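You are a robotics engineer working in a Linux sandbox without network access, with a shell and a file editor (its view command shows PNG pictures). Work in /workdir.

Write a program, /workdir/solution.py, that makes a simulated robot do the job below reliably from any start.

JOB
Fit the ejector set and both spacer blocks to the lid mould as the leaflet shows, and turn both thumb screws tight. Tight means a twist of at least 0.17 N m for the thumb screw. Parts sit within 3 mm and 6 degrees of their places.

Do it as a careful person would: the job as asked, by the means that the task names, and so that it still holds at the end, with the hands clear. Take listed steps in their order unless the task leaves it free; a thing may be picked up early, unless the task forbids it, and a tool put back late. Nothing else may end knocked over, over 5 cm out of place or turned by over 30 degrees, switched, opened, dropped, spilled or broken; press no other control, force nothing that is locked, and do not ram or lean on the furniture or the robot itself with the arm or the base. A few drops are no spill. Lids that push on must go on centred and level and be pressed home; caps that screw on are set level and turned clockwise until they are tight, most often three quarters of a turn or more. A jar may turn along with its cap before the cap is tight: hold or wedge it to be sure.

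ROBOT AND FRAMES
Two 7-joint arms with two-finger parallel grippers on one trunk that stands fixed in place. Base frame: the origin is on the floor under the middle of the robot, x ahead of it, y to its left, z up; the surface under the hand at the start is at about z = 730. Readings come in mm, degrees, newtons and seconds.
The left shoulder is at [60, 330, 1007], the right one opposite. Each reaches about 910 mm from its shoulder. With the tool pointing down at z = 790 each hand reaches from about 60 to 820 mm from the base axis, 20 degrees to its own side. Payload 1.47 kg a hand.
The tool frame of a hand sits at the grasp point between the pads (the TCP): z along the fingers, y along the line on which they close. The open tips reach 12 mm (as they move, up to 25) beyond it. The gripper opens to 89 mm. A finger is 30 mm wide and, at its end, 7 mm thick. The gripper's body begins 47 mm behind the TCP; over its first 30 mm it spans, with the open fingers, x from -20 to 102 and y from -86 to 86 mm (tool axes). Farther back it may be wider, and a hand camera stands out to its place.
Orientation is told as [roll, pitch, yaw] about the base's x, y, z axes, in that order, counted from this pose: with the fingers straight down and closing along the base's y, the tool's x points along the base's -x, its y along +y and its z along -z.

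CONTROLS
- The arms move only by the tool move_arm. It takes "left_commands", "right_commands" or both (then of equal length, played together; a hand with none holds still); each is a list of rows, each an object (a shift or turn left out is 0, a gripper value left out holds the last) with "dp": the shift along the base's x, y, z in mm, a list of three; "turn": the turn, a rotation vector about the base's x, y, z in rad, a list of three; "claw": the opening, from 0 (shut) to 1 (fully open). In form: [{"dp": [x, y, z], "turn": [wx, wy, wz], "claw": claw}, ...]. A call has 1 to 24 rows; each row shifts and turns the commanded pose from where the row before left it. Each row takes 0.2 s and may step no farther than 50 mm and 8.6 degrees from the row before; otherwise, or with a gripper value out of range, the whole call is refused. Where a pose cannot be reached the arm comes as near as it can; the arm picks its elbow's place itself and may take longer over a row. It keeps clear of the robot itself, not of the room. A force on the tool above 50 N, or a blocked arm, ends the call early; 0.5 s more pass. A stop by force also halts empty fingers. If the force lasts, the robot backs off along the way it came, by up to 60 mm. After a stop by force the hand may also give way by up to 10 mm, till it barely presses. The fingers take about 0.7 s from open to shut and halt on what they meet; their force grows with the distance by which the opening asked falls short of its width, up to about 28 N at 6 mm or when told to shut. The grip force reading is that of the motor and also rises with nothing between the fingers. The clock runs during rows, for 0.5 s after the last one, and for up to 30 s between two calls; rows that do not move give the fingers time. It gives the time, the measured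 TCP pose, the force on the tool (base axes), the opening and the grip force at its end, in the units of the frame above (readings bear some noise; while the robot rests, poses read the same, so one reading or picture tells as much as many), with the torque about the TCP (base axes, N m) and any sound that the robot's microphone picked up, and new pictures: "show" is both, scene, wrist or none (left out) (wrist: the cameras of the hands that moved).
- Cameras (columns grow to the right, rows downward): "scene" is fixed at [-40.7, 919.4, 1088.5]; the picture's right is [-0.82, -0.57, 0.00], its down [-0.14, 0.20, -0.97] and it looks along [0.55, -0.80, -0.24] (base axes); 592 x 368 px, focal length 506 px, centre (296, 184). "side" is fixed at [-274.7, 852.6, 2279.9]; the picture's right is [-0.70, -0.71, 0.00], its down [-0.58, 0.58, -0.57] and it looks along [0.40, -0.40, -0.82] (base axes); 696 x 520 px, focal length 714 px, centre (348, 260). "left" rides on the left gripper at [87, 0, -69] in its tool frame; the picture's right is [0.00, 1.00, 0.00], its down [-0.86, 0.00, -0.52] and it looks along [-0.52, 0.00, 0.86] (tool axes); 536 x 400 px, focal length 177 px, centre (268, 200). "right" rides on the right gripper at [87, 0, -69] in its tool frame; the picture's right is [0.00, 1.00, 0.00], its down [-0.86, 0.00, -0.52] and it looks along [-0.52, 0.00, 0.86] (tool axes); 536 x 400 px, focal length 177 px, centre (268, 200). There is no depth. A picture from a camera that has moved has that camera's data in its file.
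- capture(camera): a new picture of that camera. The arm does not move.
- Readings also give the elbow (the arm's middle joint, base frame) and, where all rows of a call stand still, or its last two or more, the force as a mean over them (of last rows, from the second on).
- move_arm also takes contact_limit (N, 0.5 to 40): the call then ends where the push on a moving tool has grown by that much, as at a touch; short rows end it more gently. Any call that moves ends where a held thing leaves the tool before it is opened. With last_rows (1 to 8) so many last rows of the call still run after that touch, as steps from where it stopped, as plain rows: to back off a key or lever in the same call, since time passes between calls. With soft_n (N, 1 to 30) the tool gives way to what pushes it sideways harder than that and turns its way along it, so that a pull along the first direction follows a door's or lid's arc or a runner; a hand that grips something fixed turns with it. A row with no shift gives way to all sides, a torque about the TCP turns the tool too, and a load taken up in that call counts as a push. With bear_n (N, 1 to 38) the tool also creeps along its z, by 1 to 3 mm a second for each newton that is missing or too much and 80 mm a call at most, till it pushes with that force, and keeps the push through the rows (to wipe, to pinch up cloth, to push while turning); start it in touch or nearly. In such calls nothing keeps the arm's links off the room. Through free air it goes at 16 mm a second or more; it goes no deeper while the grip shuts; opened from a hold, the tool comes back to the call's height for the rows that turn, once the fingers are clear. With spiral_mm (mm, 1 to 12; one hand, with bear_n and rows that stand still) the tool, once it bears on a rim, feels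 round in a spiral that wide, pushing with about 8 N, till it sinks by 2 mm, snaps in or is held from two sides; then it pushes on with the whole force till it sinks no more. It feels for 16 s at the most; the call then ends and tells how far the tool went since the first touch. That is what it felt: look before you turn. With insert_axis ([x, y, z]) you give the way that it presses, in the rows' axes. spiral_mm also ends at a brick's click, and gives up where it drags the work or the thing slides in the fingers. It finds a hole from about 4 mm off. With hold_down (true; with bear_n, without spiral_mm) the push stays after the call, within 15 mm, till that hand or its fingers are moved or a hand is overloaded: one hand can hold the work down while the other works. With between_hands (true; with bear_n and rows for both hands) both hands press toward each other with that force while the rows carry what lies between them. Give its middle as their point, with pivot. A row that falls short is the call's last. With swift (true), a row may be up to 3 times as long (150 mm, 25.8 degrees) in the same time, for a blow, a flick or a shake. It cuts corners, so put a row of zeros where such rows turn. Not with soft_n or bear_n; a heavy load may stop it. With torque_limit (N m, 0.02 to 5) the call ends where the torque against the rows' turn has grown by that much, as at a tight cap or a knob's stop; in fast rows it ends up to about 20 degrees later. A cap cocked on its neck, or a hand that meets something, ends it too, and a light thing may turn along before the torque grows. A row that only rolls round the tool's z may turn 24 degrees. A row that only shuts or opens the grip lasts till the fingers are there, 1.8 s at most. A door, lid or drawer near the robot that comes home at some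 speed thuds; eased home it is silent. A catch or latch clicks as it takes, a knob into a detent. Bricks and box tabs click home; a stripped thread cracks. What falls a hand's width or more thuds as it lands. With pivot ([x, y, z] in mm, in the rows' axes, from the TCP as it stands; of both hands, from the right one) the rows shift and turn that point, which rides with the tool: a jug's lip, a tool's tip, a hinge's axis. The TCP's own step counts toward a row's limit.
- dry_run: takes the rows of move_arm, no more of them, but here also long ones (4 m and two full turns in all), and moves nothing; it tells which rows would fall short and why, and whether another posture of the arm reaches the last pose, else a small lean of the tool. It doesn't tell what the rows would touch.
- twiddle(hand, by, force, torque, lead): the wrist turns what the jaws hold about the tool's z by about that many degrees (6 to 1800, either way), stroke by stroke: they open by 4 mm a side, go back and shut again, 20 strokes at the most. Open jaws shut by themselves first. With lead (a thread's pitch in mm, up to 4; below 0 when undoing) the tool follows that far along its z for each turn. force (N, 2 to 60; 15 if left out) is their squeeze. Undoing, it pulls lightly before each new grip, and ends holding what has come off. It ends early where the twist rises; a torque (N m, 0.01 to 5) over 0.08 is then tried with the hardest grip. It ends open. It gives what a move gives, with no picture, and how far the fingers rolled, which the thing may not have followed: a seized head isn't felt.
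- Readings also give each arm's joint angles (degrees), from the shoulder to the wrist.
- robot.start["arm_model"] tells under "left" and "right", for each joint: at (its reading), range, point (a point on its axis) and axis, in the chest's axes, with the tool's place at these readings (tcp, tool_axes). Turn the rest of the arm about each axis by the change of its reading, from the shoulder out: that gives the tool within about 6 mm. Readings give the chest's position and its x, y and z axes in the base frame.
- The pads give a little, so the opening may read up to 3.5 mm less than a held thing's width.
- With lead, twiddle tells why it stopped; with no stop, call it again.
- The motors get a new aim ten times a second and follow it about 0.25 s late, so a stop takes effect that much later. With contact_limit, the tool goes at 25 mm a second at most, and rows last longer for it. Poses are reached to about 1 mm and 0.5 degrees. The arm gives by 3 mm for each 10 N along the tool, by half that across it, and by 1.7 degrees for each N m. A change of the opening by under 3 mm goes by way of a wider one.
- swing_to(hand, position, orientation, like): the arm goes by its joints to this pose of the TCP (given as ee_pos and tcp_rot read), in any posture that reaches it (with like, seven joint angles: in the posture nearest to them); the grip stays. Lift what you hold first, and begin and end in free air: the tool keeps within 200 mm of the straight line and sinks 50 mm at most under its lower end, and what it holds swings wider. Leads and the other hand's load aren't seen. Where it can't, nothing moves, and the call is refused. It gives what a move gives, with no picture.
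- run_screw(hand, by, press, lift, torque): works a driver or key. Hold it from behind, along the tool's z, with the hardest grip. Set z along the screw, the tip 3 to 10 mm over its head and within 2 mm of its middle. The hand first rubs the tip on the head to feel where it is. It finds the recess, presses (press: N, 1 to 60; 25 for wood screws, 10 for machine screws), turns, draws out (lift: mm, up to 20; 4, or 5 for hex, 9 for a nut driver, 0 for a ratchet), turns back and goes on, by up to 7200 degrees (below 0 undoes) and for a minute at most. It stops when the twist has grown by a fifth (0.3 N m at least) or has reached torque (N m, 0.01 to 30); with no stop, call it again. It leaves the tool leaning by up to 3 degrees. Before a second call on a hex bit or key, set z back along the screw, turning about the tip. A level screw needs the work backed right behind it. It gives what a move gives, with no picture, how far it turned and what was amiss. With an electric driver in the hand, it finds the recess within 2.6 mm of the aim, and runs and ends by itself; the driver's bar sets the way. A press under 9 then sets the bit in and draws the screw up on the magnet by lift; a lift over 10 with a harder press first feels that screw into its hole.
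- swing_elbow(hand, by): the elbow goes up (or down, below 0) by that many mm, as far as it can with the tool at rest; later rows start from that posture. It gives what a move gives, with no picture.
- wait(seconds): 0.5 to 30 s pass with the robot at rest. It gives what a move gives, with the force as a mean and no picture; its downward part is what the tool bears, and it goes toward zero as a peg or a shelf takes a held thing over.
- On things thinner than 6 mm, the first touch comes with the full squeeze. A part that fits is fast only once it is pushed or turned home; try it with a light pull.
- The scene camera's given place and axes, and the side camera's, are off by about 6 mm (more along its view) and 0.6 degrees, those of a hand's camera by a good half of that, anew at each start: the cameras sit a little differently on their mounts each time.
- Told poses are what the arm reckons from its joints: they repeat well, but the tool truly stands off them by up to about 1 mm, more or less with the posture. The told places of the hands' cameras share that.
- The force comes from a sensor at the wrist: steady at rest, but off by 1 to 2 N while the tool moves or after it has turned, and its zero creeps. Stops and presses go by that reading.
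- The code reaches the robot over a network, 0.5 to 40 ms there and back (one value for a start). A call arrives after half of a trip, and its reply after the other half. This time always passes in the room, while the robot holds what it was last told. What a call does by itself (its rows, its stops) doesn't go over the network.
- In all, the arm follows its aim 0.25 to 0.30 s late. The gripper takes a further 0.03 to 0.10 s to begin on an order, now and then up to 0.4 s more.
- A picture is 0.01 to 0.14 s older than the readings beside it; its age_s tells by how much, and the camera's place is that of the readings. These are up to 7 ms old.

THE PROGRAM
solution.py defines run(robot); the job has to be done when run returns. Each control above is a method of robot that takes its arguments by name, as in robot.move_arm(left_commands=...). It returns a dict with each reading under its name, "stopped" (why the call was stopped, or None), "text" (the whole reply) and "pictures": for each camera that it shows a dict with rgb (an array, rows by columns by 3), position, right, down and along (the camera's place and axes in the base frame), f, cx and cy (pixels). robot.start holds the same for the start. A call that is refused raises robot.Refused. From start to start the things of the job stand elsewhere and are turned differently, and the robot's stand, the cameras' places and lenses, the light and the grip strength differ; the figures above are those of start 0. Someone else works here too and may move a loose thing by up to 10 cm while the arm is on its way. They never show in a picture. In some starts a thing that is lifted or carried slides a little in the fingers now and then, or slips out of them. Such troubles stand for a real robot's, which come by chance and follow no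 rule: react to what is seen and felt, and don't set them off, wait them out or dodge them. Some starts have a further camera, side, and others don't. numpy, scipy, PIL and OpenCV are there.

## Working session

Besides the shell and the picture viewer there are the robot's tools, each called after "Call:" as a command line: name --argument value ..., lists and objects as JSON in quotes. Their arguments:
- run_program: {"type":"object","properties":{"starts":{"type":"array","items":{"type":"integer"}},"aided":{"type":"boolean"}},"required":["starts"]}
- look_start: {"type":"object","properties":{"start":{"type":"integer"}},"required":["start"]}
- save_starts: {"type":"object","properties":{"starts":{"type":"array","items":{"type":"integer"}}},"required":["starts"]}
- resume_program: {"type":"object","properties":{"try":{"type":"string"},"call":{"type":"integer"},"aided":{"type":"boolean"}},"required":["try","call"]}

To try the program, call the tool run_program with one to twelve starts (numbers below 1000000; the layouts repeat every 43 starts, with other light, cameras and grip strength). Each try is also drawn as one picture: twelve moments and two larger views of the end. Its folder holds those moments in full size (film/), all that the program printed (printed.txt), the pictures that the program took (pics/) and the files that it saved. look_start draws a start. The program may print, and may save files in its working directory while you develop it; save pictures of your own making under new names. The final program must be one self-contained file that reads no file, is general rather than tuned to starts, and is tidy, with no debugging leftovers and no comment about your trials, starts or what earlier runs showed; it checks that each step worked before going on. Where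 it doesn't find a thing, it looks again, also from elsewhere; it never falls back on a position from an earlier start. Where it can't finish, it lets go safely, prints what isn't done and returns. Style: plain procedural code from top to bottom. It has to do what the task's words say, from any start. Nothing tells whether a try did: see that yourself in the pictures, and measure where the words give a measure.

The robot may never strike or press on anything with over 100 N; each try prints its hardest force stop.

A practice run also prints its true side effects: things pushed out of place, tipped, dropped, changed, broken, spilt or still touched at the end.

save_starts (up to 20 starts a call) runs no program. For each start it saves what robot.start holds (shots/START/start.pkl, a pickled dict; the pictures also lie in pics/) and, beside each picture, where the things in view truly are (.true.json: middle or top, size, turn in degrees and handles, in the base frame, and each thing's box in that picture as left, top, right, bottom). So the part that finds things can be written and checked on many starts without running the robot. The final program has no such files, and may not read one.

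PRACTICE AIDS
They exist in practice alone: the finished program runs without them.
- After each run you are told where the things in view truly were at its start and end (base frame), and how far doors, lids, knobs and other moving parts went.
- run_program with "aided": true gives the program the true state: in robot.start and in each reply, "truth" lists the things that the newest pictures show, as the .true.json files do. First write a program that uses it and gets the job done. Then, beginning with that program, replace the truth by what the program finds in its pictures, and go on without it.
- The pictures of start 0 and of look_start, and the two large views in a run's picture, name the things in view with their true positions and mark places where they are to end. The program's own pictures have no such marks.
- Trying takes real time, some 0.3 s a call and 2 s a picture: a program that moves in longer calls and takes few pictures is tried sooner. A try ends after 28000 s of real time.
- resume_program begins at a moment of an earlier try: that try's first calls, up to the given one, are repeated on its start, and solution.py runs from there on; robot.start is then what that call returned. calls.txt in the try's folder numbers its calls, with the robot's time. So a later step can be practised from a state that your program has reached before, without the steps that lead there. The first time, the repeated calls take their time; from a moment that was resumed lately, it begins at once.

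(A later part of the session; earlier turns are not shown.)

```bash
cd /workdir && cat src/70_handling.py src/90_run.py
```

```text
# ---------------------------------------------------------------- picking up and setting down

def held_pose(hand):
    return tool_pose(hand) @ STATE["held"][hand]["in hand"]


def take_hold(part, plan):
    """Goes to a part, makes sure that it is still there, and shuts the fingers on it."""
    hand, kind, grip, opening = plan["hand"], part["kind"], plan["grip"], plan["opening"]
    part["pose"] = plan["start"]
    top = apply(part["pose"], part_skin(kind))[:, 2].max()
    grasp = part["pose"] @ grip
    travel(hand, moved(grasp, UP * (max(top + 16, STATE["mould"][2, 3] + 56) - lowest_point(grasp, opening))), opening)
    STATE["tag"] = "hover " + kind  # dbg
    view = look(hand)
    if not confirm(part, view, 4.0):
        lose(part, middle_of(kind, part["pose"]))
        raise Trouble(f"the {kind} is not where it was")
    for other in miss_parts([view]):
        raise Trouble(f"the {other} is not where it was")
    grasp = part["pose"] @ grip
    gap = lowest_point(tool_pose(hand), opening) - top
    if go(hand, at_height(grasp, tool_pose(hand)[2, 3] - gap + 6), step=5.0, contact_limit=5) \
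            or (go(hand, grasp, step=4.0, contact_limit=5) and pose_gap(tool_pose(hand), grasp)[0] > 2.5):
        lose(part, middle_of(kind, part["pose"]))
        raise Trouble(f"the fingers met something at the {kind}")
    if pose_gap(tool_pose(hand), grasp)[0] > 0.9:
        shift(hand, 0.7 * (grasp[:3, 3] - tool_pose(hand)[:3, 3]))
    if not -4.0 < set_opening(hand, 0) - plan["width"] < 2.5:
        set_opening(hand, opening)
        lose(part, middle_of(kind, part["pose"]))
        raise Trouble(f"the fingers did not close well on the {kind}")
    error = inverse(tool_pose(hand)) @ grasp
    pitch = Rotation.from_matrix(error[:3, :3]).as_rotvec(degrees=True)[1]
    part["in hand"] = frame(error[:3, 3] * [1, 0, 1], turn_about([0, 1, 0], pitch)) @ inverse(grip)
    part["width"], part["stayed"] = plan["width"], False
    STATE["held"][hand] = part


def check_hold(hand):
    """Looks how the held part sits in the fingers, where it may have slid. False if that cannot be made out."""
    part = STATE["held"][hand]
    STATE["tag"] = "held " + part["kind"]  # dbg
    kind, view, pose = part["kind"], look(hand), held_pose(hand)
    slides = np.append(0, np.arange(2.5, 16, 0.5))
    match = edge_match([view], kind, [moved(pose, -slide * UP) for slide in slides], not_along=UP)
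    if match.max() > match[0] + 0.15:
        pose = moved(pose, -slides[match.argmax()] * UP)
    if match.max() < least_match(kind) and not is_round(kind):
        swung = [nudged(view["tool"], [0, 0, 0, 0, pitch, 0]) @ part["in hand"] for pitch in range(-16, 17, 2)]
        pose = best_shift([view], kind, swung, 45, 1.5, plane=view["tool"][:3, [0, 2]].T)[0][1]
    freedom = [0.4, 0.2, 0.2, 0.5, 1.0, 0.3] if is_round(kind) else [3, 0.3, 2, 0.5, 3, 0.5]
    pose = refine([view], kind, pose, np.array(freedom), about=view["tool"] @ frame([0, 0, 15]))
    dbg("hold", match[0], match.max(), slides[match.argmax()], edge_match([view], kind, [pose]), pose[:3, 3] - held_pose(hand)[:3, 3], pose_gap(pose, held_pose(hand))[1])
    mark(view, kind, held_pose(hand), pose)  # dbg
    if edge_match([view], kind, [pose])[0] < 0.8 * least_match(kind):
        return False
    part["in hand"] = inverse(view["tool"]) @ pose
    return True


def nudge(hand, pose, gain=0.7, **options):
    """Shifts the held part to a pose's height and most of the way sideways; the joints stick a little."""
    return shift(hand, (pose[:3, 3] - held_pose(hand)[:3, 3]) * [gain, gain, 1], **options)


def let_go(hand):
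    part = STATE["held"][hand]
    part["pose"], STATE["held"][hand] = held_pose(hand), None
    set_opening(hand, part["width"] + RELEASE_ROOM)


def set_down(hand, pose, drop=0.0):
    """Sets the held part down where it can rest, and leaves it to be looked at again."""
    part = STATE["held"][hand]
    carry(hand, moved(pose, (drop + 15) * UP))
    check_hold(hand)
    go(hand, moved(pose, (drop + 10) * UP) @ inverse(part["in hand"]))
    nudge(hand, moved(pose, -6 * UP), step=2.0, contact_limit=4)
    let_go(hand)
    shift(hand, UP * (apply(pose, part_skin(part["kind"]))[:, 2].max() + 15 - lowest_point(tool_pose(hand), 40)), step=12.0)
    part["pose"] = tidied(part["kind"], pose)


# ---------------------------------------------------------------- fitting

def fitted(kind):
    return [part for part in STATE["parts"] if part["kind"] == kind and part["spot"] is not None]


def home_of(kind, spot):
    return STATE["mould"] @ frame([*spot, PARTS[kind]["level"]])


def entry_of(kind, home):
    """The pose at which a part first meets its counterpart, as that was last seen."""
    entry = moved(home, PARTS[kind]["travel"] * UP)
    mates = apply(entry, [[x, y, 0] for x, y in PARTS[kind]["mates"]])
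    if kind in ("spring sleeve", "pin plate", "back plate"):
        seen = np.array([apply(pillar["pose"], [0, 0, 70]) for pillar in fitted("guide pillar")])
    elif kind in ("ejector pin", "thumb screw"):
        plate = fitted("pin plate" if kind == "ejector pin" else "back plate")[0]
        seen = apply(plate["pose"], [[x, y, 10] for x, y in PARTS[kind]["spots"]])
    else:
        return entry
    seen = seen[np.linalg.norm(mates[:, None] - seen, axis=2).argmin(1)]
    turn = heading_of(seen[0] - seen[-1]) - heading_of(mates[0] - mates[-1])
    dbg("entry", (seen - mates)[:, :2])
    return frame(entry[:3, 3] + (seen - mates).mean(0) * [1, 1, 0], turn_about(UP, turn) @ entry[:3, :3])


def misalignment(kind, pose, wanted):
    """How far a part is beside a pose, in x and y of that pose, and how far its turn shifts its mates."""
    relative = inverse(wanted) @ pose
    return np.array([relative[0, 3], relative[1, 3], relative[1, 0] * PARTS[kind]["mates"][0][1]])


def mate_gap(difference):
    return np.hypot(np.abs(difference[..., 0]) + np.abs(difference[..., 2]), difference[..., 1])


def line_up(hand, pose):
    """Brings the held part to a pose just over its counterpart. True if it touches on the way."""
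    part = STATE["held"][hand]
    if go(hand, moved(pose, 2 * UP) @ inverse(part["in hand"]), step=2.5, contact_limit=3):
        return True
    for _ in range(3):
        if nudge(hand, pose, contact_limit=3):
            return True
        if np.linalg.norm(misalignment(part["kind"], held_pose(hand), pose)[:2]) < 0.35:
            break
    return False


def engage(hand, entry, tries):
    """Lowers the held part until it is well into its counterpart, feeling round where it is not."""
    part = STATE["held"][hand]
    kind, arm = part["kind"], PARTS[part["kind"]]["mates"][0][1]
    doubt = 0.6 if tool_pose(hand)[2, 2] < -0.8 else 1.1
    guesses = STATE["random"].standard_t(3, (1500, 3)) * [doubt, 0.6, 0.4 * bool(arm)]
    weights, aim = np.ones(len(guesses)), np.zeros(3)
    for attempt in range(tries):
        pose = nudged(entry, [aim[0], aim[1], 2.5, 0, 0, np.degrees(aim[2] / max(arm, 1))])
        line_up(hand, pose)
        for limit in (3, 7):
            stopped = shift(hand, UP * (entry[2, 3] - 6.5 - held_pose(hand)[2, 3]), step=1.2, contact_limit=limit)
            depth = entry[2, 3] - held_pose(hand)[2, 3]
            dbg("engage", aim, misalignment(kind, held_pose(hand), entry), "depth", depth, bool(stopped))
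            if depth > 4.5:
                return
            if depth < 0.7:
                break
        beside_recess = kind == "ejector pin" and depth < -3
        if depth < -1.5 and not beside_recess:
            part["in hand"] = inverse(tool_pose(hand)) @ moved(held_pose(hand), depth * UP)
        weights *= np.where(mate_gap(guesses - misalignment(kind, held_pose(hand), entry)) < 0.9, 0.1, 1.0)
        aim = guesses[((mate_gap(guesses[:400, None] - guesses) < 0.9) @ weights).argmax()]
        shift(hand, 4 * UP)
        if beside_recess and attempt > 0:
            break
    raise Trouble(f"the {kind} does not go on")


def push_home(hand, goal):
    """Takes the held part down to a pose, with growing force. Returns how far it stays above."""
    for limit in (7, 12, 16):
        stopped = nudge(hand, moved(goal, -1.5 * UP), 1.0, step=4.0, contact_limit=limit)
        left = held_pose(hand)[2, 3] - goal[2, 3]
        dbg("push", left, misalignment(STATE["held"][hand]["kind"], held_pose(hand), goal), bool(stopped))
        if not stopped or left < 1.0:
            break
    return left


def press_home(part, home):
    """Presses on a part in its place with the finger tips. Returns how far its top stands too high."""
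    kind, opening = part["kind"], 17 if part["kind"] == "spring sleeve" else 0
    STATE["refused"], choices = [], []
    for hand, lean in itertools.product(HANDS, (0, 15, 30)):
        axes = tool_axes(0 if is_round(kind) else 90, lean)
        tips = frame(UP * PARTS[kind]["height"] - axes @ [-HALF_FINGER * bool(lean), 0, finger_reach(opening)], axes)
        cost, pose, _ = best_stand(hand, home @ symmetries(kind), tips, [(0, (opening,), 8)], surroundings(part), 45, 20)
        if pose is not None:
            cost += pose_gap(tool_pose(hand), pose)[0] / 100
            choices.append((cost, hand, pose @ tips))
    if not choices:
        raise Trouble(f"the {kind} cannot be pressed home")
    _, hand, touch = min(choices, key=lambda choice: choice[0])
    take_turn(hand)
    travel(hand, at_height(touch, max(touch[2, 3] + part["pose"][2, 3] - home[2, 3] + 10, STATE["mould"][2, 3] + 135)), opening)
    go(hand, at_height(touch, tool_pose(hand)[2, 3] - 4))
    go(hand, moved(touch, -4 * UP), step=3.0, contact_limit=9)
    left = tool_pose(hand)[2, 3] - touch[2, 3]
    dbg("press", kind, left)
    return hand, left


def tighten(hand, part, home):
    """Runs a thumb screw in until the wrist feels it tight and it sits on the back plate."""
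    STATE["held"][hand] = None
    for _ in range(5):
        reply = order("twiddle", hand=hand, by=1800, force=20, torque=SCREW_TORQUE, lead=SCREW_LEAD)
        if "rose to the torque" in reply["text"]:
            part["pose"] = moved(home, UP * (SCREW_SEAT - PARTS["thumb screw"]["level"]))
            return
    lose(part, home[:3, 3])
    raise Trouble("the thumb screw does not get tight")


def check_place(hand, part, home):
    """Looks that a part sits in its place, and notes how it and what the next part goes on now stand."""
    rise(hand, 128)
    set_opening(hand, 80)
    STATE["tag"] = "after " + part["kind"]  # dbg
    view = look(hand)
    part["pose"] = home
    seen = pin_is_seated([view], home) if part["kind"] == "ejector pin" else confirm(part, view, 1.0)
    if not seen or pose_gap(part["pose"], home)[0] > 3:
        lose(part, home[:3, 3])
        raise Trouble(f"the {part['kind']} is not seen in its place")
    beneath = {"spring sleeve": "guide pillar", "pin plate": "guide pillar", "thumb screw": "back plate"}
    for other in fitted(beneath.get(part["kind"])):
        if np.linalg.norm(other["pose"][:2, 3] - home[:2, 3]) < 100:
            confirm(other, view, 1.0)


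def fit_once(part, home):
    """One go at getting a part into its place. False if it could only be brought into a better position."""
    kind = part["kind"]
    beside, above = np.split(middle_of(kind, part["pose"]) - middle_of(kind, home), [2])
    nearly = 5 if kind == "thumb screw" or part.pop("pressed", False) else PARTS[kind]["travel"] - 3
    in_place = np.linalg.norm(beside) < 3 and above < nearly and part["pose"][2, 2] > 0.99
    left = np.inf
    if not in_place or kind == "thumb screw":
        plan = plan_move(part, home @ symmetries(kind), True)
        if plan is None:
            set_aside(part)
            return False
        hand, home = plan["hand"], plan["target"]
        take_hold(part, plan)
        if not in_place:
            entry = entry_of(kind, home)
            carry(hand, moved(entry, 16 * UP))
            engage(hand, entry, 10 if check_hold(hand) else 4)
            left = plan["drop"] + push_home(hand, moved(home, plan["drop"] * UP))
        if kind == "thumb screw" and tool_pose(hand)[2, 2] < -0.995:
            tighten(hand, part, home)
            home, left = part["pose"], np.inf
        else:
            let_go(hand)
            if kind == "thumb screw":
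                part["pose"] = home
                return False
    if left > 1.0:
        hand, left = press_home(part, home)
        part["pressed"] = True
        if abs(left) > 2.0:
            lose(part, home[:3, 3])
            raise Trouble(f"the {kind} is not felt at its height")
    check_place(hand, part, home)
    return True


def set_aside(part):
    """Lays a part down where, and as, it can be taken better; pushes it into the open if it cannot be taken."""
    for turns in PARTS[part["kind"]]["asides"]:
        plan = plan_move(part, resting_places(part, turns), False)
        if plan is not None:
            take_hold(part, plan)
            set_down(plan["hand"], plan["target"], plan["drop"])
            return
    push = plan_push(part)
    if push is not None:
        hand, start, way = push
        take_turn(hand)
        travel(hand, at_height(start, *clear_heights([start], gripper_skin(0), skyline())), 0)
        if not go(hand, start, step=5.0, contact_limit=4):
            shift(hand, way, step=5.0, contact_limit=8)
            shift(hand, -5 * unit(way))
    lose(part, middle_of(part["kind"], part["pose"]))
    raise Trouble(f"the {part['kind']} cannot be taken as it lay")


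def free_hands():
    """Lays down whatever is still held, and lifts both hands clear."""
    for hand in HANDS:
        part = STATE["held"][hand]
        try:
            if part is not None:
                part["pose"], STATE["refused"] = held_pose(hand), []
                drops = [(drop / 2, (part["width"] + RELEASE_ROOM,), drop) for drop in (0, 4, 8, 12)]
                for turns in PARTS[part["kind"]]["asides"]:
                    places = resting_places(part, turns).reshape(-1, 4, 4)
                    _, pose, drop = best_stand(hand, places, inverse(part["in hand"]), drops, surroundings(part), 64, 20)
                    if pose is not None:
                        set_down(hand, pose, drop[2])
                        break
        except Trouble as trouble:
            print(trouble)
        if STATE["held"][hand] is not None:
            let_go(hand)
        elif reading(hand, "width") > 2 and reading(hand, "grasp_force") > 3:
            set_opening(hand, reading(hand, "width") + RELEASE_ROOM)
        if part is not None and part["pose"] is not None:
            lose(part, middle_of(part["kind"], part["pose"]))
        rise(hand, 130)


def fit(kind, spot):
    """Fits one part, finding it again and starting over where a step fails."""
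    dbg("=====", kind, spot)
    home = home_of(kind, spot)
    for _ in range(10):
        try:
            for part in 2 * STATE["parts"]:
                if part["pose"] is None:
                    find(part)
            loose = [part for part in STATE["parts"]
                     if part["kind"] == kind and part["spot"] is None and part["pose"] is not None]
            if not loose:
                raise Impossible(f"one {kind} is nowhere to be seen")
            part = min(loose, key=lambda other: pose_gap(other["pose"], home)[0] - 1000 * ("near" in other))
            if fit_once(part, home):
                part["spot"] = spot
                return
        except Trouble as trouble:
            print(f"{trouble}; trying again")
            free_hands()
    raise Impossible(f"one {kind} could not be fitted")


# ---------------------------------------------------------------- the job

def get_ready(robot):
    """Finds the mould and calibrates both hands' cameras on it."""
    STATE.clear()
    STATE.update({"robot": robot, "reading": robot.start, "mount": {}, "parts": [], "blocked": [],
                  "step": (None, None), "random": np.random.default_rng(0),
                  "offset": dict.fromkeys(HANDS, frame()), "held": dict.fromkeys(HANDS)})
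    for hand in HANDS:
        picture = robot.start["pictures"][hand]
        camera = frame(picture["position"], np.array([picture["right"], picture["down"], picture["along"]]).T)
        STATE["mount"][hand] = inverse(tool_pose(hand)) @ camera
    STATE["mould"] = find_mould()
    park("right")
    STATE["mould"] = calibrate("left")
    park("left")
    STATE["offset"]["right"] = STATE["mould"] @ inverse(calibrate("right"))


def run(robot):
    steps = [(kind, spot) for kind, shape in PARTS.items() for spot in shape["spots"]]
    try:
        get_ready(robot)
        take_stock()
        while steps:
            STATE["step"] = steps[0]
            fit(*steps[0])
            steps.pop(0)
    except (Impossible, Trouble, robot.Refused) as reason:
        print(f"Stopping: {reason}. Not fitted: {', '.join(kind for kind, _ in steps)}.")
    if "mould" in STATE:
        free_hands()
        for hand in HANDS:
            with contextlib.suppress(Trouble, robot.Refused):
                park(hand)
```

```bash
cd /workdir && cat src/37_search.py src/50_planning.py
```

```text
# ---------------------------------------------------------------- searching pictures for a part that may lie anyhow

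def colour_map(view, kind):
    """How much each pixel has the colour of a kind of part, from 0 to 1."""
    red, green, blue = np.moveaxis(np.log(view["rgb"] + 12), 2, 0)
    if kind == "spring sleeve":
        excess = np.minimum(red - green - 0.25, red - 2 * green + blue)
    elif kind == "thumb screw":
        excess = np.minimum(green - blue - 0.3, red - green + 0.3)
    elif kind == "back plate":
        excess = blue - red - 0.1
    elif kind == "ejector pin":
        around = cv2.medianBlur(view["rgb"][..., 1].astype(np.uint8), 31).astype(np.float32)
        excess = np.abs(np.log(around + 12) - green) - 0.15
    elif kind == "spacer block":
        excess = np.minimum(0.45 - (red - blue), 0.55 - 2 * (2 * green - red - blue))
    else:
        excess = 0.55 - np.abs(red - blue)
    return cv2.blur(np.clip(excess / 0.25, 0, 1), (3, 3))


def new_edges(view, part):
    """A picture's thinned edges as vectors of twice their angle; those of known things count less."""
    uu, uv, vv = np.moveaxis(slopes(view), 2, 0)
    strength, angle = np.sqrt(np.hypot(uu - vv, 2 * uv)), np.arctan2(2 * uv, uu - vv)
    du, dv = (np.int16(1e4 * strength * turn(angle / 2)) for turn in (np.cos, np.sin))
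    weight = (cv2.Canny(du, dv, 120, 250, L2gradient=True) > 0) * strength ** 2 / (strength ** 2 + 0.035 ** 2)
    novelty = free_mask(view).copy()
    eye, others = camera_pose(view)[:3, 3], surroundings(part)
    known = [(STATE["mould"], fixture_edges()[:, 0], fixture_edges()[:, 1])]
    known += [(other["pose"], *outline(other["kind"], other["pose"], eye)) for other in STATE["parts"]
              if other is not part and other["pose"] is not None]
    for pose, points, courses in known:
        points, courses = apply(pose, points), courses @ pose[:3, :3].T
        seen = (first_hit(others, eye, points, -0.5) > 1) & (apply(inverse(camera_pose(view)), points)[:, 2] > 20)
        lines = project(view, np.stack([points - courses / 2, points + courses / 2], 1)[seen])
        cv2.polylines(novelty, list(np.round(lines).astype(np.int32)), False, 0.25, 3)
    weight *= novelty * free_mask(view)
    return np.dstack([-weight * np.cos(angle), -weight * np.sin(angle)])


def known_depth(view, bodies):
    """For each pixel how deep the sight goes before it meets a known body or the hand."""
    height, width = view["rgb"].shape[:2]
    pixels = np.stack(np.meshgrid(np.arange(1.5, width, 4), np.arange(1.5, height, 4)), -1)
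    rays = np.dstack([(pixels - view["centre"]) / view["f"], np.ones(pixels.shape[:2])])
    camera = camera_pose(view)
    depth = first_hit(bodies, camera[:3, 3], apply(camera, rays.reshape(-1, 3)), -2.0).reshape(rays.shape[:2])
    return cv2.resize(depth.astype(np.float32), (width, height), interpolation=cv2.INTER_NEAREST) * free_mask(view)


def clues(view, part):
    """For each blur a map of new edges, of the part's colour and of the known depth."""
    edges, rest = new_edges(view, part), [colour_map(view, part["kind"]), known_depth(view, surroundings(part))]
    return {blur: np.dstack([cv2.GaussianBlur(edges, (0, 0), blur) * 2.5 * blur, *rest]) for blur in (4.0, 2.0, 1.0)}


def core_of(kind):
    """A few points well inside the widest piece of a part."""
    _, _, _, half_x, _, low, high = max(PARTS[kind]["solids"], key=lambda solid: solid[3])
    return np.array([[0, y, (low + high) / 2] for y in ((0.7 * half_x, -0.7 * half_x) if is_round(kind) else (-86, -55, 0, 55, 86))])


def rough_match(views, maps, kind, poses):
    """How well, from 0 to 1, the clues in some pictures fit a part at each of very many poses."""
    edges = edges_of(kind)
    edges = edges[np.linspace(0, len(edges) - 1, 56 if len(poses) > 5000 else 180).astype(int)].astype(np.float32)
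    core = core_of(kind)
    found, in_sight, whole = np.zeros((3, len(poses)))
    for view, clue in zip(views, maps):
        camera = camera_pose(view)
        local = inverse(camera) @ poses
        middles = local[:, :3, 3] + local[:, :3, 2] * PARTS[kind]["height"] / 2
        near = np.flatnonzero((np.linalg.norm(middles, axis=1) < 430)
                              & (np.abs(middles[:, :2]) < middles[:, 2:] * view["centre"] / view["f"]).all(1))
        for batch in in_batches(near, 2000):
            axes = (local[batch, :3, :3] @ facing(kind, poses[batch], camera[:3, 3])).astype(np.float32)
            place = local[batch, :3, 3].astype(np.float32)
            eye = -np.einsum("nji,nj->ni", axes, place)
            turned_to = np.any([eye @ edges[:, i].T > (edges[:, 0] * edges[:, i]).sum(1) for i in (2, 3)], 0)
            x, y, z = (axes[:, i] @ edges[:, 0].T + place[:, i:i + 1] for i in range(3))
            dx, dy, dz = (axes[:, i] @ np.float32(unit(edges[:, 1]).T) for i in range(3))
            u, v = x / np.maximum(z, 1), y / np.maximum(z, 1)
            du, dv = dx - u * dz, dy - v * dz
            size = du * du + dv * dv + 1e-6
            values = sample(clue, np.dstack([u, v]) * np.float32(view["f"]) + np.float32(view["centre"]))
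            agreement = (values[..., 0] * (du * du - dv * dv) + values[..., 1] * 2 * du * dv) / size
            weight = turned_to * np.sqrt(np.minimum(size, 1))
            seen = weight * (z < values[..., 3] + 2)
            colour = sample(clue, project(view, core @ axes.transpose(0, 2, 1) + place[:, None], frame()))[..., 2]
            found[batch] += (seen * np.clip(agreement, -0.1, 1)).sum(1) * (0.5 + 0.5 * colour.mean(1))
            in_sight[batch] += 0.8 * seen.sum(1) + 0.2 * weight.sum(1)
            whole[batch] = np.maximum(whole[batch], weight.sum(1))
    return found / (in_sight + 0.5 * whole + 1)


def rests_on(kind, heights, guesses):
    """For guesses of x, y and turns about y, x and z: a part's axes, and how high each of its points holds its middle."""
    axes = Rotation.from_euler("yxz", guesses[:, 2:], degrees=True).as_matrix()
    x, y, z = (np.float32(axes[:, i]) @ bearing_points(kind).T for i in range(3))
    return axes, height_under(heights, np.dstack([x, y]) + np.float32(guesses[:, None, :2])) - z


@functools.cache
def bearing_points(kind):
    cloud = part_skin(kind) if is_round(kind) else edges_of(kind)[:, 0]
    return np.float32(cloud[np.linspace(0, len(cloud) - 1, 120).astype(int)] - UP * PARTS[kind]["height"] / 2)


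def in_batches(rows, size):
    return [rows[first:first + size] for first in range(0, len(rows), size)]


def at_rest(kind, heights, guesses):
    """The poses of a part's middle for some guesses, let down onto a height map."""
    poses = np.tile(np.eye(4), (len(guesses), 1, 1))
    for batch in in_batches(np.arange(len(poses)), 4000):
        poses[batch, :3, :3], holds = rests_on(kind, heights, guesses[batch])
        poses[batch, :3, 3] = np.column_stack([guesses[batch, :2], holds.max(1)])
    return poses


def dropped_anyhow(kind, heights, low, high):
    """500 guesses of a part that has come down between two corners and has tipped as far as it can."""
    random, count = STATE["random"], 500
    rest = random.choice(PARTS[kind]["rests"])
    guesses = random.uniform([*low, rest, 0, 0], [*high, rest, 0, 360], (count, 5))
    fine, coarse = (np.append(0, np.outer(steps, (1, -1))) for steps in ((2, 4, 6, 9, 13, 18, 25, 35), (7, 14, 24)))
    tips = np.array(list(itertools.product(fine, [0]) if is_round(kind) else itertools.product(coarse, fine)))
    lifts = np.float32(np.tan(np.radians(tips)) * [-1, 1] @ turn_about([0, 1, 0], rest)[:2] @ bearing_points(kind).T)
    holds = rests_on(kind, heights, guesses)[1].T.copy()
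    guesses[:, 2:4] += tips[np.argmin([(holds - lift[:, None]).max(0) for lift in lifts], 0)]
    return guesses


def distinct(kind, poses, scores, count, apart):
    """The indices of the best poses that are not alike."""
    axis = poses[:, :3, 2] * max(PARTS[kind]["height"] / 2, 1.5 * apart)
    marks = [poses[:, :3, 3] + poses[:, :3, 2] * PARTS[kind]["height"] / 2,
             axis if not PARTS[kind]["either end up"] else np.abs(axis),
             np.abs(poses[:, :3, 1]) * (0 if is_round(kind) else 90)]
    marks, left, chosen = np.hstack(marks), np.argsort(-scores)[:40 * count], []
    while len(left) and len(chosen) < count:
        chosen.append(left[0])
        left = left[np.linalg.norm(marks[left] - marks[left[0]], axis=1) > apart]
    return chosen


def rate(views, maps, kind, heights, guesses):
    """The poses for some guesses, their matches, and how likely they are: a tilt needs something to prop it up."""
    poses, rests = at_rest(kind, heights, guesses), np.array(PARTS[kind]["rests"])
    tilted = np.flatnonzero(~np.isin(guesses[:, 2], rests) | (guesses[:, 3] != 0))
    tilts = guesses[tilted] * [0, 0, 1, 1, 0]
    tilts[:, 2] -= rests[np.abs(tilts[:, 2:3] - rests).argmin(1)]
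    likely = np.ones(len(poses))
    likely[tilted] = np.where(np.abs(tilts).max(1) < 55, 0.93, 0.75)
    for axis in (2, 3):
        eased = at_rest(kind, heights, guesses[tilted] - np.clip(tilts, -6, 6) * (np.arange(5) == axis))
        likely[tilted[eased[:, 2, 3] < poses[tilted, 2, 3] - 0.7]] = 0.6
    poses = poses @ frame(-UP * PARTS[kind]["height"] / 2)
    return poses, rough_match(views, maps, kind, poses) * likely, likely


def search(part, views, low, high, samples, apart, seats=()):
    """Likely poses of a part with its middle between two corners, or in a seat, as (match, pose), best first."""
    kind, others, random = part["kind"], surroundings(part), STATE["random"]
    maps, heights = [clues(view, part) for view in views], height_map(others)
    maps = {blur: [clue[min(blur, 2) if is_round(kind) else blur] for clue in maps] for blur in (4, 2, 1)}
    tilts = np.array([0, 0, 2, 0, 0] if is_round(kind) else [0, 0, 1.2, 0.8, 0])
    level = np.array([1, 1, 0, 0, 2 if is_round(kind) else 0.6])
    guesses = np.concatenate([dropped_anyhow(kind, heights, low, high) for _ in range(samples // 500)])
    guesses += random.normal(0, 13, guesses.shape) * tilts * (random.random(guesses.shape) < 0.1)
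    poses, scores, likely = rate(views, maps[4], kind, heights, guesses)
    for count, step, blur in ((400, 7, 4), (200, 7, 4), (120, 5, 2), (60, 4, 2), (40, 3, 2), (30, 2, 1), (20, 1.5, 1), (12, 1, 1)):
        guesses = np.repeat(guesses[distinct(kind, poses, scores, count, apart * (1 if count < 50 else 0.6))], 70, 0)
        size = step * random.choice([0.3, 1, 2.5], len(guesses)) * (np.arange(len(guesses)) % 70 > 0)
        guesses += random.normal(0, 1, guesses.shape) * size[:, None] * (level + tilts * (random.random(guesses.shape) < 0.3))
        guesses[:, :2] = np.clip(guesses[:, :2], low, high)
        poses, scores, likely = rate(views, maps[blur], kind, heights, guesses)
        best = scores.reshape(-1, 70).argmax(1) + np.arange(0, len(guesses), 70)
        guesses, poses, scores, likely = guesses[best], poses[best], scores[best], likely[best]

    def best_of(choices, weight):
        rough = rough_match(views, maps[1], kind, choices)
        choice = choices[rough.argmax()]
        return weight * np.sqrt(max(rough.max(), 0) * edge_match(views, kind, [choice], others)[0]), choice

    results = []
    for i in distinct(kind, poses, scores, 6, apart):
        pose = refine(views, kind, poses[i], np.array([3, 3, 2, 3, 3, 3] if likely[i] < 1 else [3, 3, 0.4, 0.3, 0.3, 3]), others)
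        results.append(best_of(np.array([pose, poses[i]]), likely[i]))
    results += [best_of(seat, 1.05) for seat in seats]
    return sorted(results, key=lambda result: -result[0])


# ---------------------------------------------------------------- planning

def reach_cost(hand, pose):
    """How awkward a tool pose is for an arm; infinite where it cannot be had."""
    outward = apply(pose, WRIST) - SHOULDER[hand]
    distance = np.linalg.norm(outward)
    if not WRIST_REACH[0] < distance < WRIST_REACH[1] or pose[:2, 2] @ unit(outward[:2]) > 0.55:
        return np.inf
    twist = abs(yaw_and_tilt(hand, pose)[0] - bearing(hand, pose[:3, 3]) - 180)
    if twist > 160:
        return np.inf
    across = -pose[1, 3] * np.sign(SHOULDER[hand][1])
    return max(distance - 660, 0) / 15 + max(270 - distance, 0) / 20 + (twist / 110) ** 4 + max(across + 100, 0) / 150


def tilt_cost(tools):
    tilt = np.degrees(np.arccos(np.clip(-tools[..., 2, 2], -1, 1)))
    return tilt / 11 + np.maximum(tilt - 60, 0) / 8 + 8 * np.abs(tools[..., 2, 1])


def room_cost(tool, openings, bodies):
    gap = min(clearance(tool, opening, bodies) for opening in openings)
    return np.inf if gap < 0.8 else max(6 / gap - 1, 0)


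def symmetries(kind):
    return np.array([frame(axes=turn_about(UP, yaw)) for yaw in range(0, 360, 15 if is_round(kind) else 180)])


def tidied(kind, pose):
    """The same placing of a part, told with its z up where it has no top, and a round one's y level."""
    if PARTS[kind]["either end up"] and pose[2, 2] < 0:
        pose = pose @ end_for_end(kind)
    if is_round(kind) and abs(pose[2, 2]) < 0.97:
        pose = pose @ frame(axes=turn_about(UP, heading_of(pose[2, :2])))
    return pose


def end_for_end(kind):
    return frame(UP * PARTS[kind]["height"], turn_about([0, 1, 0], 180))


@functools.cache
def grips(kind, for_fitting):
    """Ways to hold a part, as (cost, the tool's pose in the part's frame, the width between the fingers)."""
    shape, ways = PARTS[kind], []
    shifts = (0,) if is_round(kind) else (0, 20, -20, 40, -40) if kind == "spacer block" else (0, 46, -46, 70, -70)
    for lean, along, aside in itertools.product(range(-165, 181, 15), shifts, (0, 6, -6, 11, -11)):
        if aside and (not is_round(kind) or lean == 0):
            continue
        cost = abs(along) / 12 + abs(aside) / 5
        axes = tool_axes(0 if is_round(kind) else 90, lean)
        for rank, (height, width, reach) in enumerate(shape["holds"] + ([] if for_fitting else shape["other holds"])):
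            if "plate" in kind and bool(along) != (width > 50):
                continue
            for depth in {reach, *((8.0, 5.5, 4.0, 2.8, 2.0) if is_round(kind) and abs(lean) >= 30 else ())}:
                place = [0, along, height] + axes @ [aside, 0, depth - finger_reach(width)]
                ways.append((cost + 1.5 * rank + max(16 / depth - 2, 0), frame(place, axes), width))
        if not for_fitting and "plate" not in kind and abs(lean) <= 45 and not along:
            for side, depth in itertools.product((90, -90), (12, 9, 5, 1.2)):
                axes = turn_about(UP, 90) @ turn_about([1, 0, 0], side) @ tool_axes(0, lean)
                place = UP * shape["height"] / 2 + axes @ [aside, 0, depth - finger_reach(shape["height"])]
                ways += [(cost + 4 + (12 - depth) / 3 + out / 3, frame(place - out * unit(axes[:, 2] * [1, 0, 0]), axes), shape["height"])
                         for out in ((0,) if is_round(kind) else (0, 4, 8))]
    return ways


def is_refused(hand, tool):
    return any(hand == other and np.linalg.norm(tool[:3, 3] - pose[:3, 3]) < 25 and np.abs(tool - pose)[:3, :3].max() < 0.15
               for other, pose in STATE["refused"] + STATE["blocked"])


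def best_stand(hand, poses, grip, variants, bodies, steepest, lift, like=None):
    """Of some poses of a part, the one where a grip is had best, as (cost, pose, variant).

    A variant is (cost, the openings that need room, the height by which the tool is raised).
    It is better for the tool to be turned like the pose `like`.
    """
    tools = poses @ grip
    choices = []
    for i in np.flatnonzero((-tools[:, 2, 2] > np.cos(np.radians(steepest))) & (np.abs(tools[:, 2, 1]) < 0.65)):
        cost = tilt_cost(tools[i]) + max(reach_cost(hand, tools[i]), reach_cost(hand, moved(tools[i], lift * UP)))
        if like is not None:
            cost += abs(yaw_and_tilt(hand, tools[i])[0] - yaw_and_tilt(hand, like)[0]) / 100
        if cost < np.inf and not is_refused(hand, tools[i]):
            choices += [(cost + variant[0], i, variant) for variant in variants]
    best = (np.inf, None, None)
    for cost, i, variant in sorted(choices):
        if cost > best[0] - 0.3:
            break
        cost += room_cost(moved(tools[i], variant[2] * UP), variant[1], bodies)
        if cost < best[0]:
            best = (cost, poses[i], variant)
    return best


def best_plan(part, targets, for_fitting):
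    """The best hand, grip and poses by which a part gets to one of some poses, or None."""
    kind, shape, others = part["kind"], PARTS[part["kind"]], surroundings(part)
    starts = part["pose"] @ symmetries(kind)
    if shape["either end up"]:
        starts = np.concatenate([starts, starts @ end_for_end(kind)])
    ways = [(cost + tilt_cost(starts @ grip).min() + tilt_cost(targets @ grip).min(), cost, grip, width)
            for cost, grip, width in grips(kind, for_fitting)]
    least, plan = 34.0, None
    for bound, cost, grip, width in sorted(ways, key=lambda way: way[0]):
        if bound > least - 1:
            break
        if clearance(part["pose"] @ grip, width + 10, [(part["pose"], shape["solids"])]) < 3:
            continue
        openings = [(extra, (width + room, width), 0) for extra, room in ((0, 24), (0.7, 14), (2, 8)) if width + room < 89]
        heights = shape["drops"] if for_fitting else (0, 4, 8, 12) if kind in RACKED else (0,)
        drops = [((drop - heights[0]) / (6 if for_fitting else 2), (width + RELEASE_ROOM, width), drop) for drop in heights]
        for hand, choices in itertools.product(HANDS, [starts] if is_round(kind) else starts[:, None]):
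            pick_cost, start, opening = best_stand(hand, choices, grip, openings, others, 64, 50)
            if cost + pick_cost < least:
                place_cost, target, drop = best_stand(hand, targets, grip, drops, others,
                                                      92 if for_fitting else 64, shape["travel"] + 8, start @ grip)
                if cost + pick_cost + place_cost < least:
                    least = cost + pick_cost + place_cost
                    plan = {"hand": hand, "grip": grip, "width": width, "start": start, "opening": opening[1][0],
                            "target": target, "drop": drop[2]}
    dbg("plan", kind, least, plan and (plan["hand"], plan["width"], plan["opening"], plan["drop"], plan["grip"][:3, 3].round(1).tolist(), [(round(yaw_and_tilt(plan["hand"], plan[e] @ plan["grip"])[0]), np.degrees(yaw_and_tilt(plan["hand"], plan[e] @ plan["grip"])[1]).round().tolist()) for e in ("start", "target")]))
    return plan


def within_reach(hand, goals):
    """Asks the robot whether an arm gets through some poses."""
    text = order("dry_run", **{f"{hand}_commands": rows_through(hand, goals, 300.0, 45.0)})["text"]
    return "fall short" not in text


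def plan_move(part, targets, for_fitting):
    """The best plan that the robot says it can follow, or None."""
    STATE["refused"] = []
    for _ in range(12):
        plan = best_plan(part, targets, for_fitting) if len(targets) else None
        if plan is None:
            break
        hand, pick, place = plan["hand"], plan["start"] @ plan["grip"], plan["target"] @ plan["grip"]
        take_turn(hand)
        way = [moved(pick, 60 * UP), pick, moved(pick, 60 * UP), moved(place, PARTS[part["kind"]]["travel"] * UP),
               moved(place, plan["drop"] * UP)]
        if not within_reach(hand, way[:2]):
            STATE["refused"].append((hand, pick))
        elif not within_reach(hand, way):
            STATE["refused"].append((hand, place))
        else:
            return plan
    return None


def resting_places(part, turns):
    """Poses of a part on free stretches of the board, after turns about y and x; of a plate also on its battens."""
    kind, mould = part["kind"], STATE["mould"]
    others = [(mould, FIXTURES[2:])] + surroundings(part)[1:]
    spots = grid(mould @ frame([-40, 0, 5]), 120, 390, 15.0).reshape(-1, 3)
    room = np.minimum(distance_to(others, spots, 70.0), apply(inverse(mould), spots)[:, 0] + 205)
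    room -= 0.05 * np.linalg.norm(spots - part["pose"][:3, 3], axis=1)
    rest = Rotation.from_euler("yx", turns, degrees=True).as_matrix()
    stores = mould @ frame(PARTS[kind]["stores"][0]) @ symmetries(kind) if "plate" in kind else []
    poses = [pose for pose in stores if distance_to(others[1:], apply(pose, part_skin(kind))).min() > 5]
    while len(poses) < 40 and room.max() > 20:
        spot = spots[room.argmax()]
        room[np.linalg.norm(spots - spot, axis=1) < 150] = -np.inf
        for yaw, roll in itertools.product(range(0, 360, 30), (0, 180)):
            pose = frame(spot, turn_about(UP, yaw) @ rest @ turn_about(UP, roll)) @ frame(-UP * PARTS[kind]["height"] / 2)
            pose = moved(pose, UP * (mould[2, 3] - apply(pose, part_skin(kind))[:, 2].min()))
            if distance_to(others, apply(pose, part_skin(kind))).min() > 20:
                poses.append(pose)
    return np.array(poses)


def ways_out(part):
    """Level shifts that a part is free to make, first those that take it farthest into the open."""
    others, cloud = surroundings(part), apply(part["pose"], part_skin(part["kind"]))
    heights = height_map(others, 150.0)
    crowd = ndimage.gaussian_filter(np.float32(heights > cloud[:, 2].min() + 6), 15)
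    crowd += 3 * ndimage.gaussian_filter(np.float32(heights < TABLE_Z - 50), 20)
    ways = []
    for heading in range(0, 360, 15):
        for length in range(5, 165, 5):
            way = turn_about(UP, heading) @ [length, 0, 0]
            if distance_to(others, cloud + way + 2 * UP).min() < -2:
                break
            if length % 20 == 0:
                ways.append((height_under(crowd, (cloud + way)[None, :, :2]).mean() + length / 1500, way))
    return [way for _, way in sorted(ways, key=lambda choice: choice[0])]


def plan_push(part):
    """A hand, a pose of its shut fingers beside a part, and the way along which they push it; or None."""
    kind, others, random = part["kind"], surroundings(part), STATE["random"]
    body = [(part["pose"], PARTS[kind]["solids"])]
    points = apply(part["pose"], part_skin(kind) * ([0, 0, 1] if is_round(kind) else 1))
    for way in ways_out(part):
        choices = []
        for point in random.choice(points, 300):
            askew = Rotation.from_rotvec(random.normal(0, 18, 3) * (random.random(3) < 0.35), degrees=True).as_matrix()
            axes = tool_axes(heading_of(way) + 90 * random.integers(4)) @ askew
            tool = frame(point - axes @ [13 * random.integers(-1, 2), 5.5 * random.integers(-1, 2), finger_reach(0) - 0.5], axes)
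            if min(clearance(moved(tool, share * way), 0, others) for share in (0, 0.5)) < 1.5:
                continue
            while distance_to(body, apply(tool, gripper_skin(0))).min() < 2.5:
                tool = moved(tool, -3 * unit(way))
            path = [15 * UP, 35 * UP, *np.outer(np.linspace(0, 1, 9), way)]
            if all(clearance(moved(tool, step), 0, others) > 1.5 for step in path):
                beside = np.linalg.norm(np.cross(point - middle_of(kind, part["pose"]), unit(way)))
                choices += [(max(reach_cost(hand, moved(tool, step)) for step in path) + beside / 5 + tilt_cost(tool), hand, tool)
                            for hand in HANDS]
        cost, hand, tool = min(choices, key=lambda choice: choice[0], default=(np.inf, None, None))
        if cost < np.inf:
            dbg("pushplan", kind, cost, hand, way, tool[:3, 3] - STATE["mould"][:3, 3], tool[:3, 2])
            return hand, tool, way
    return None
```

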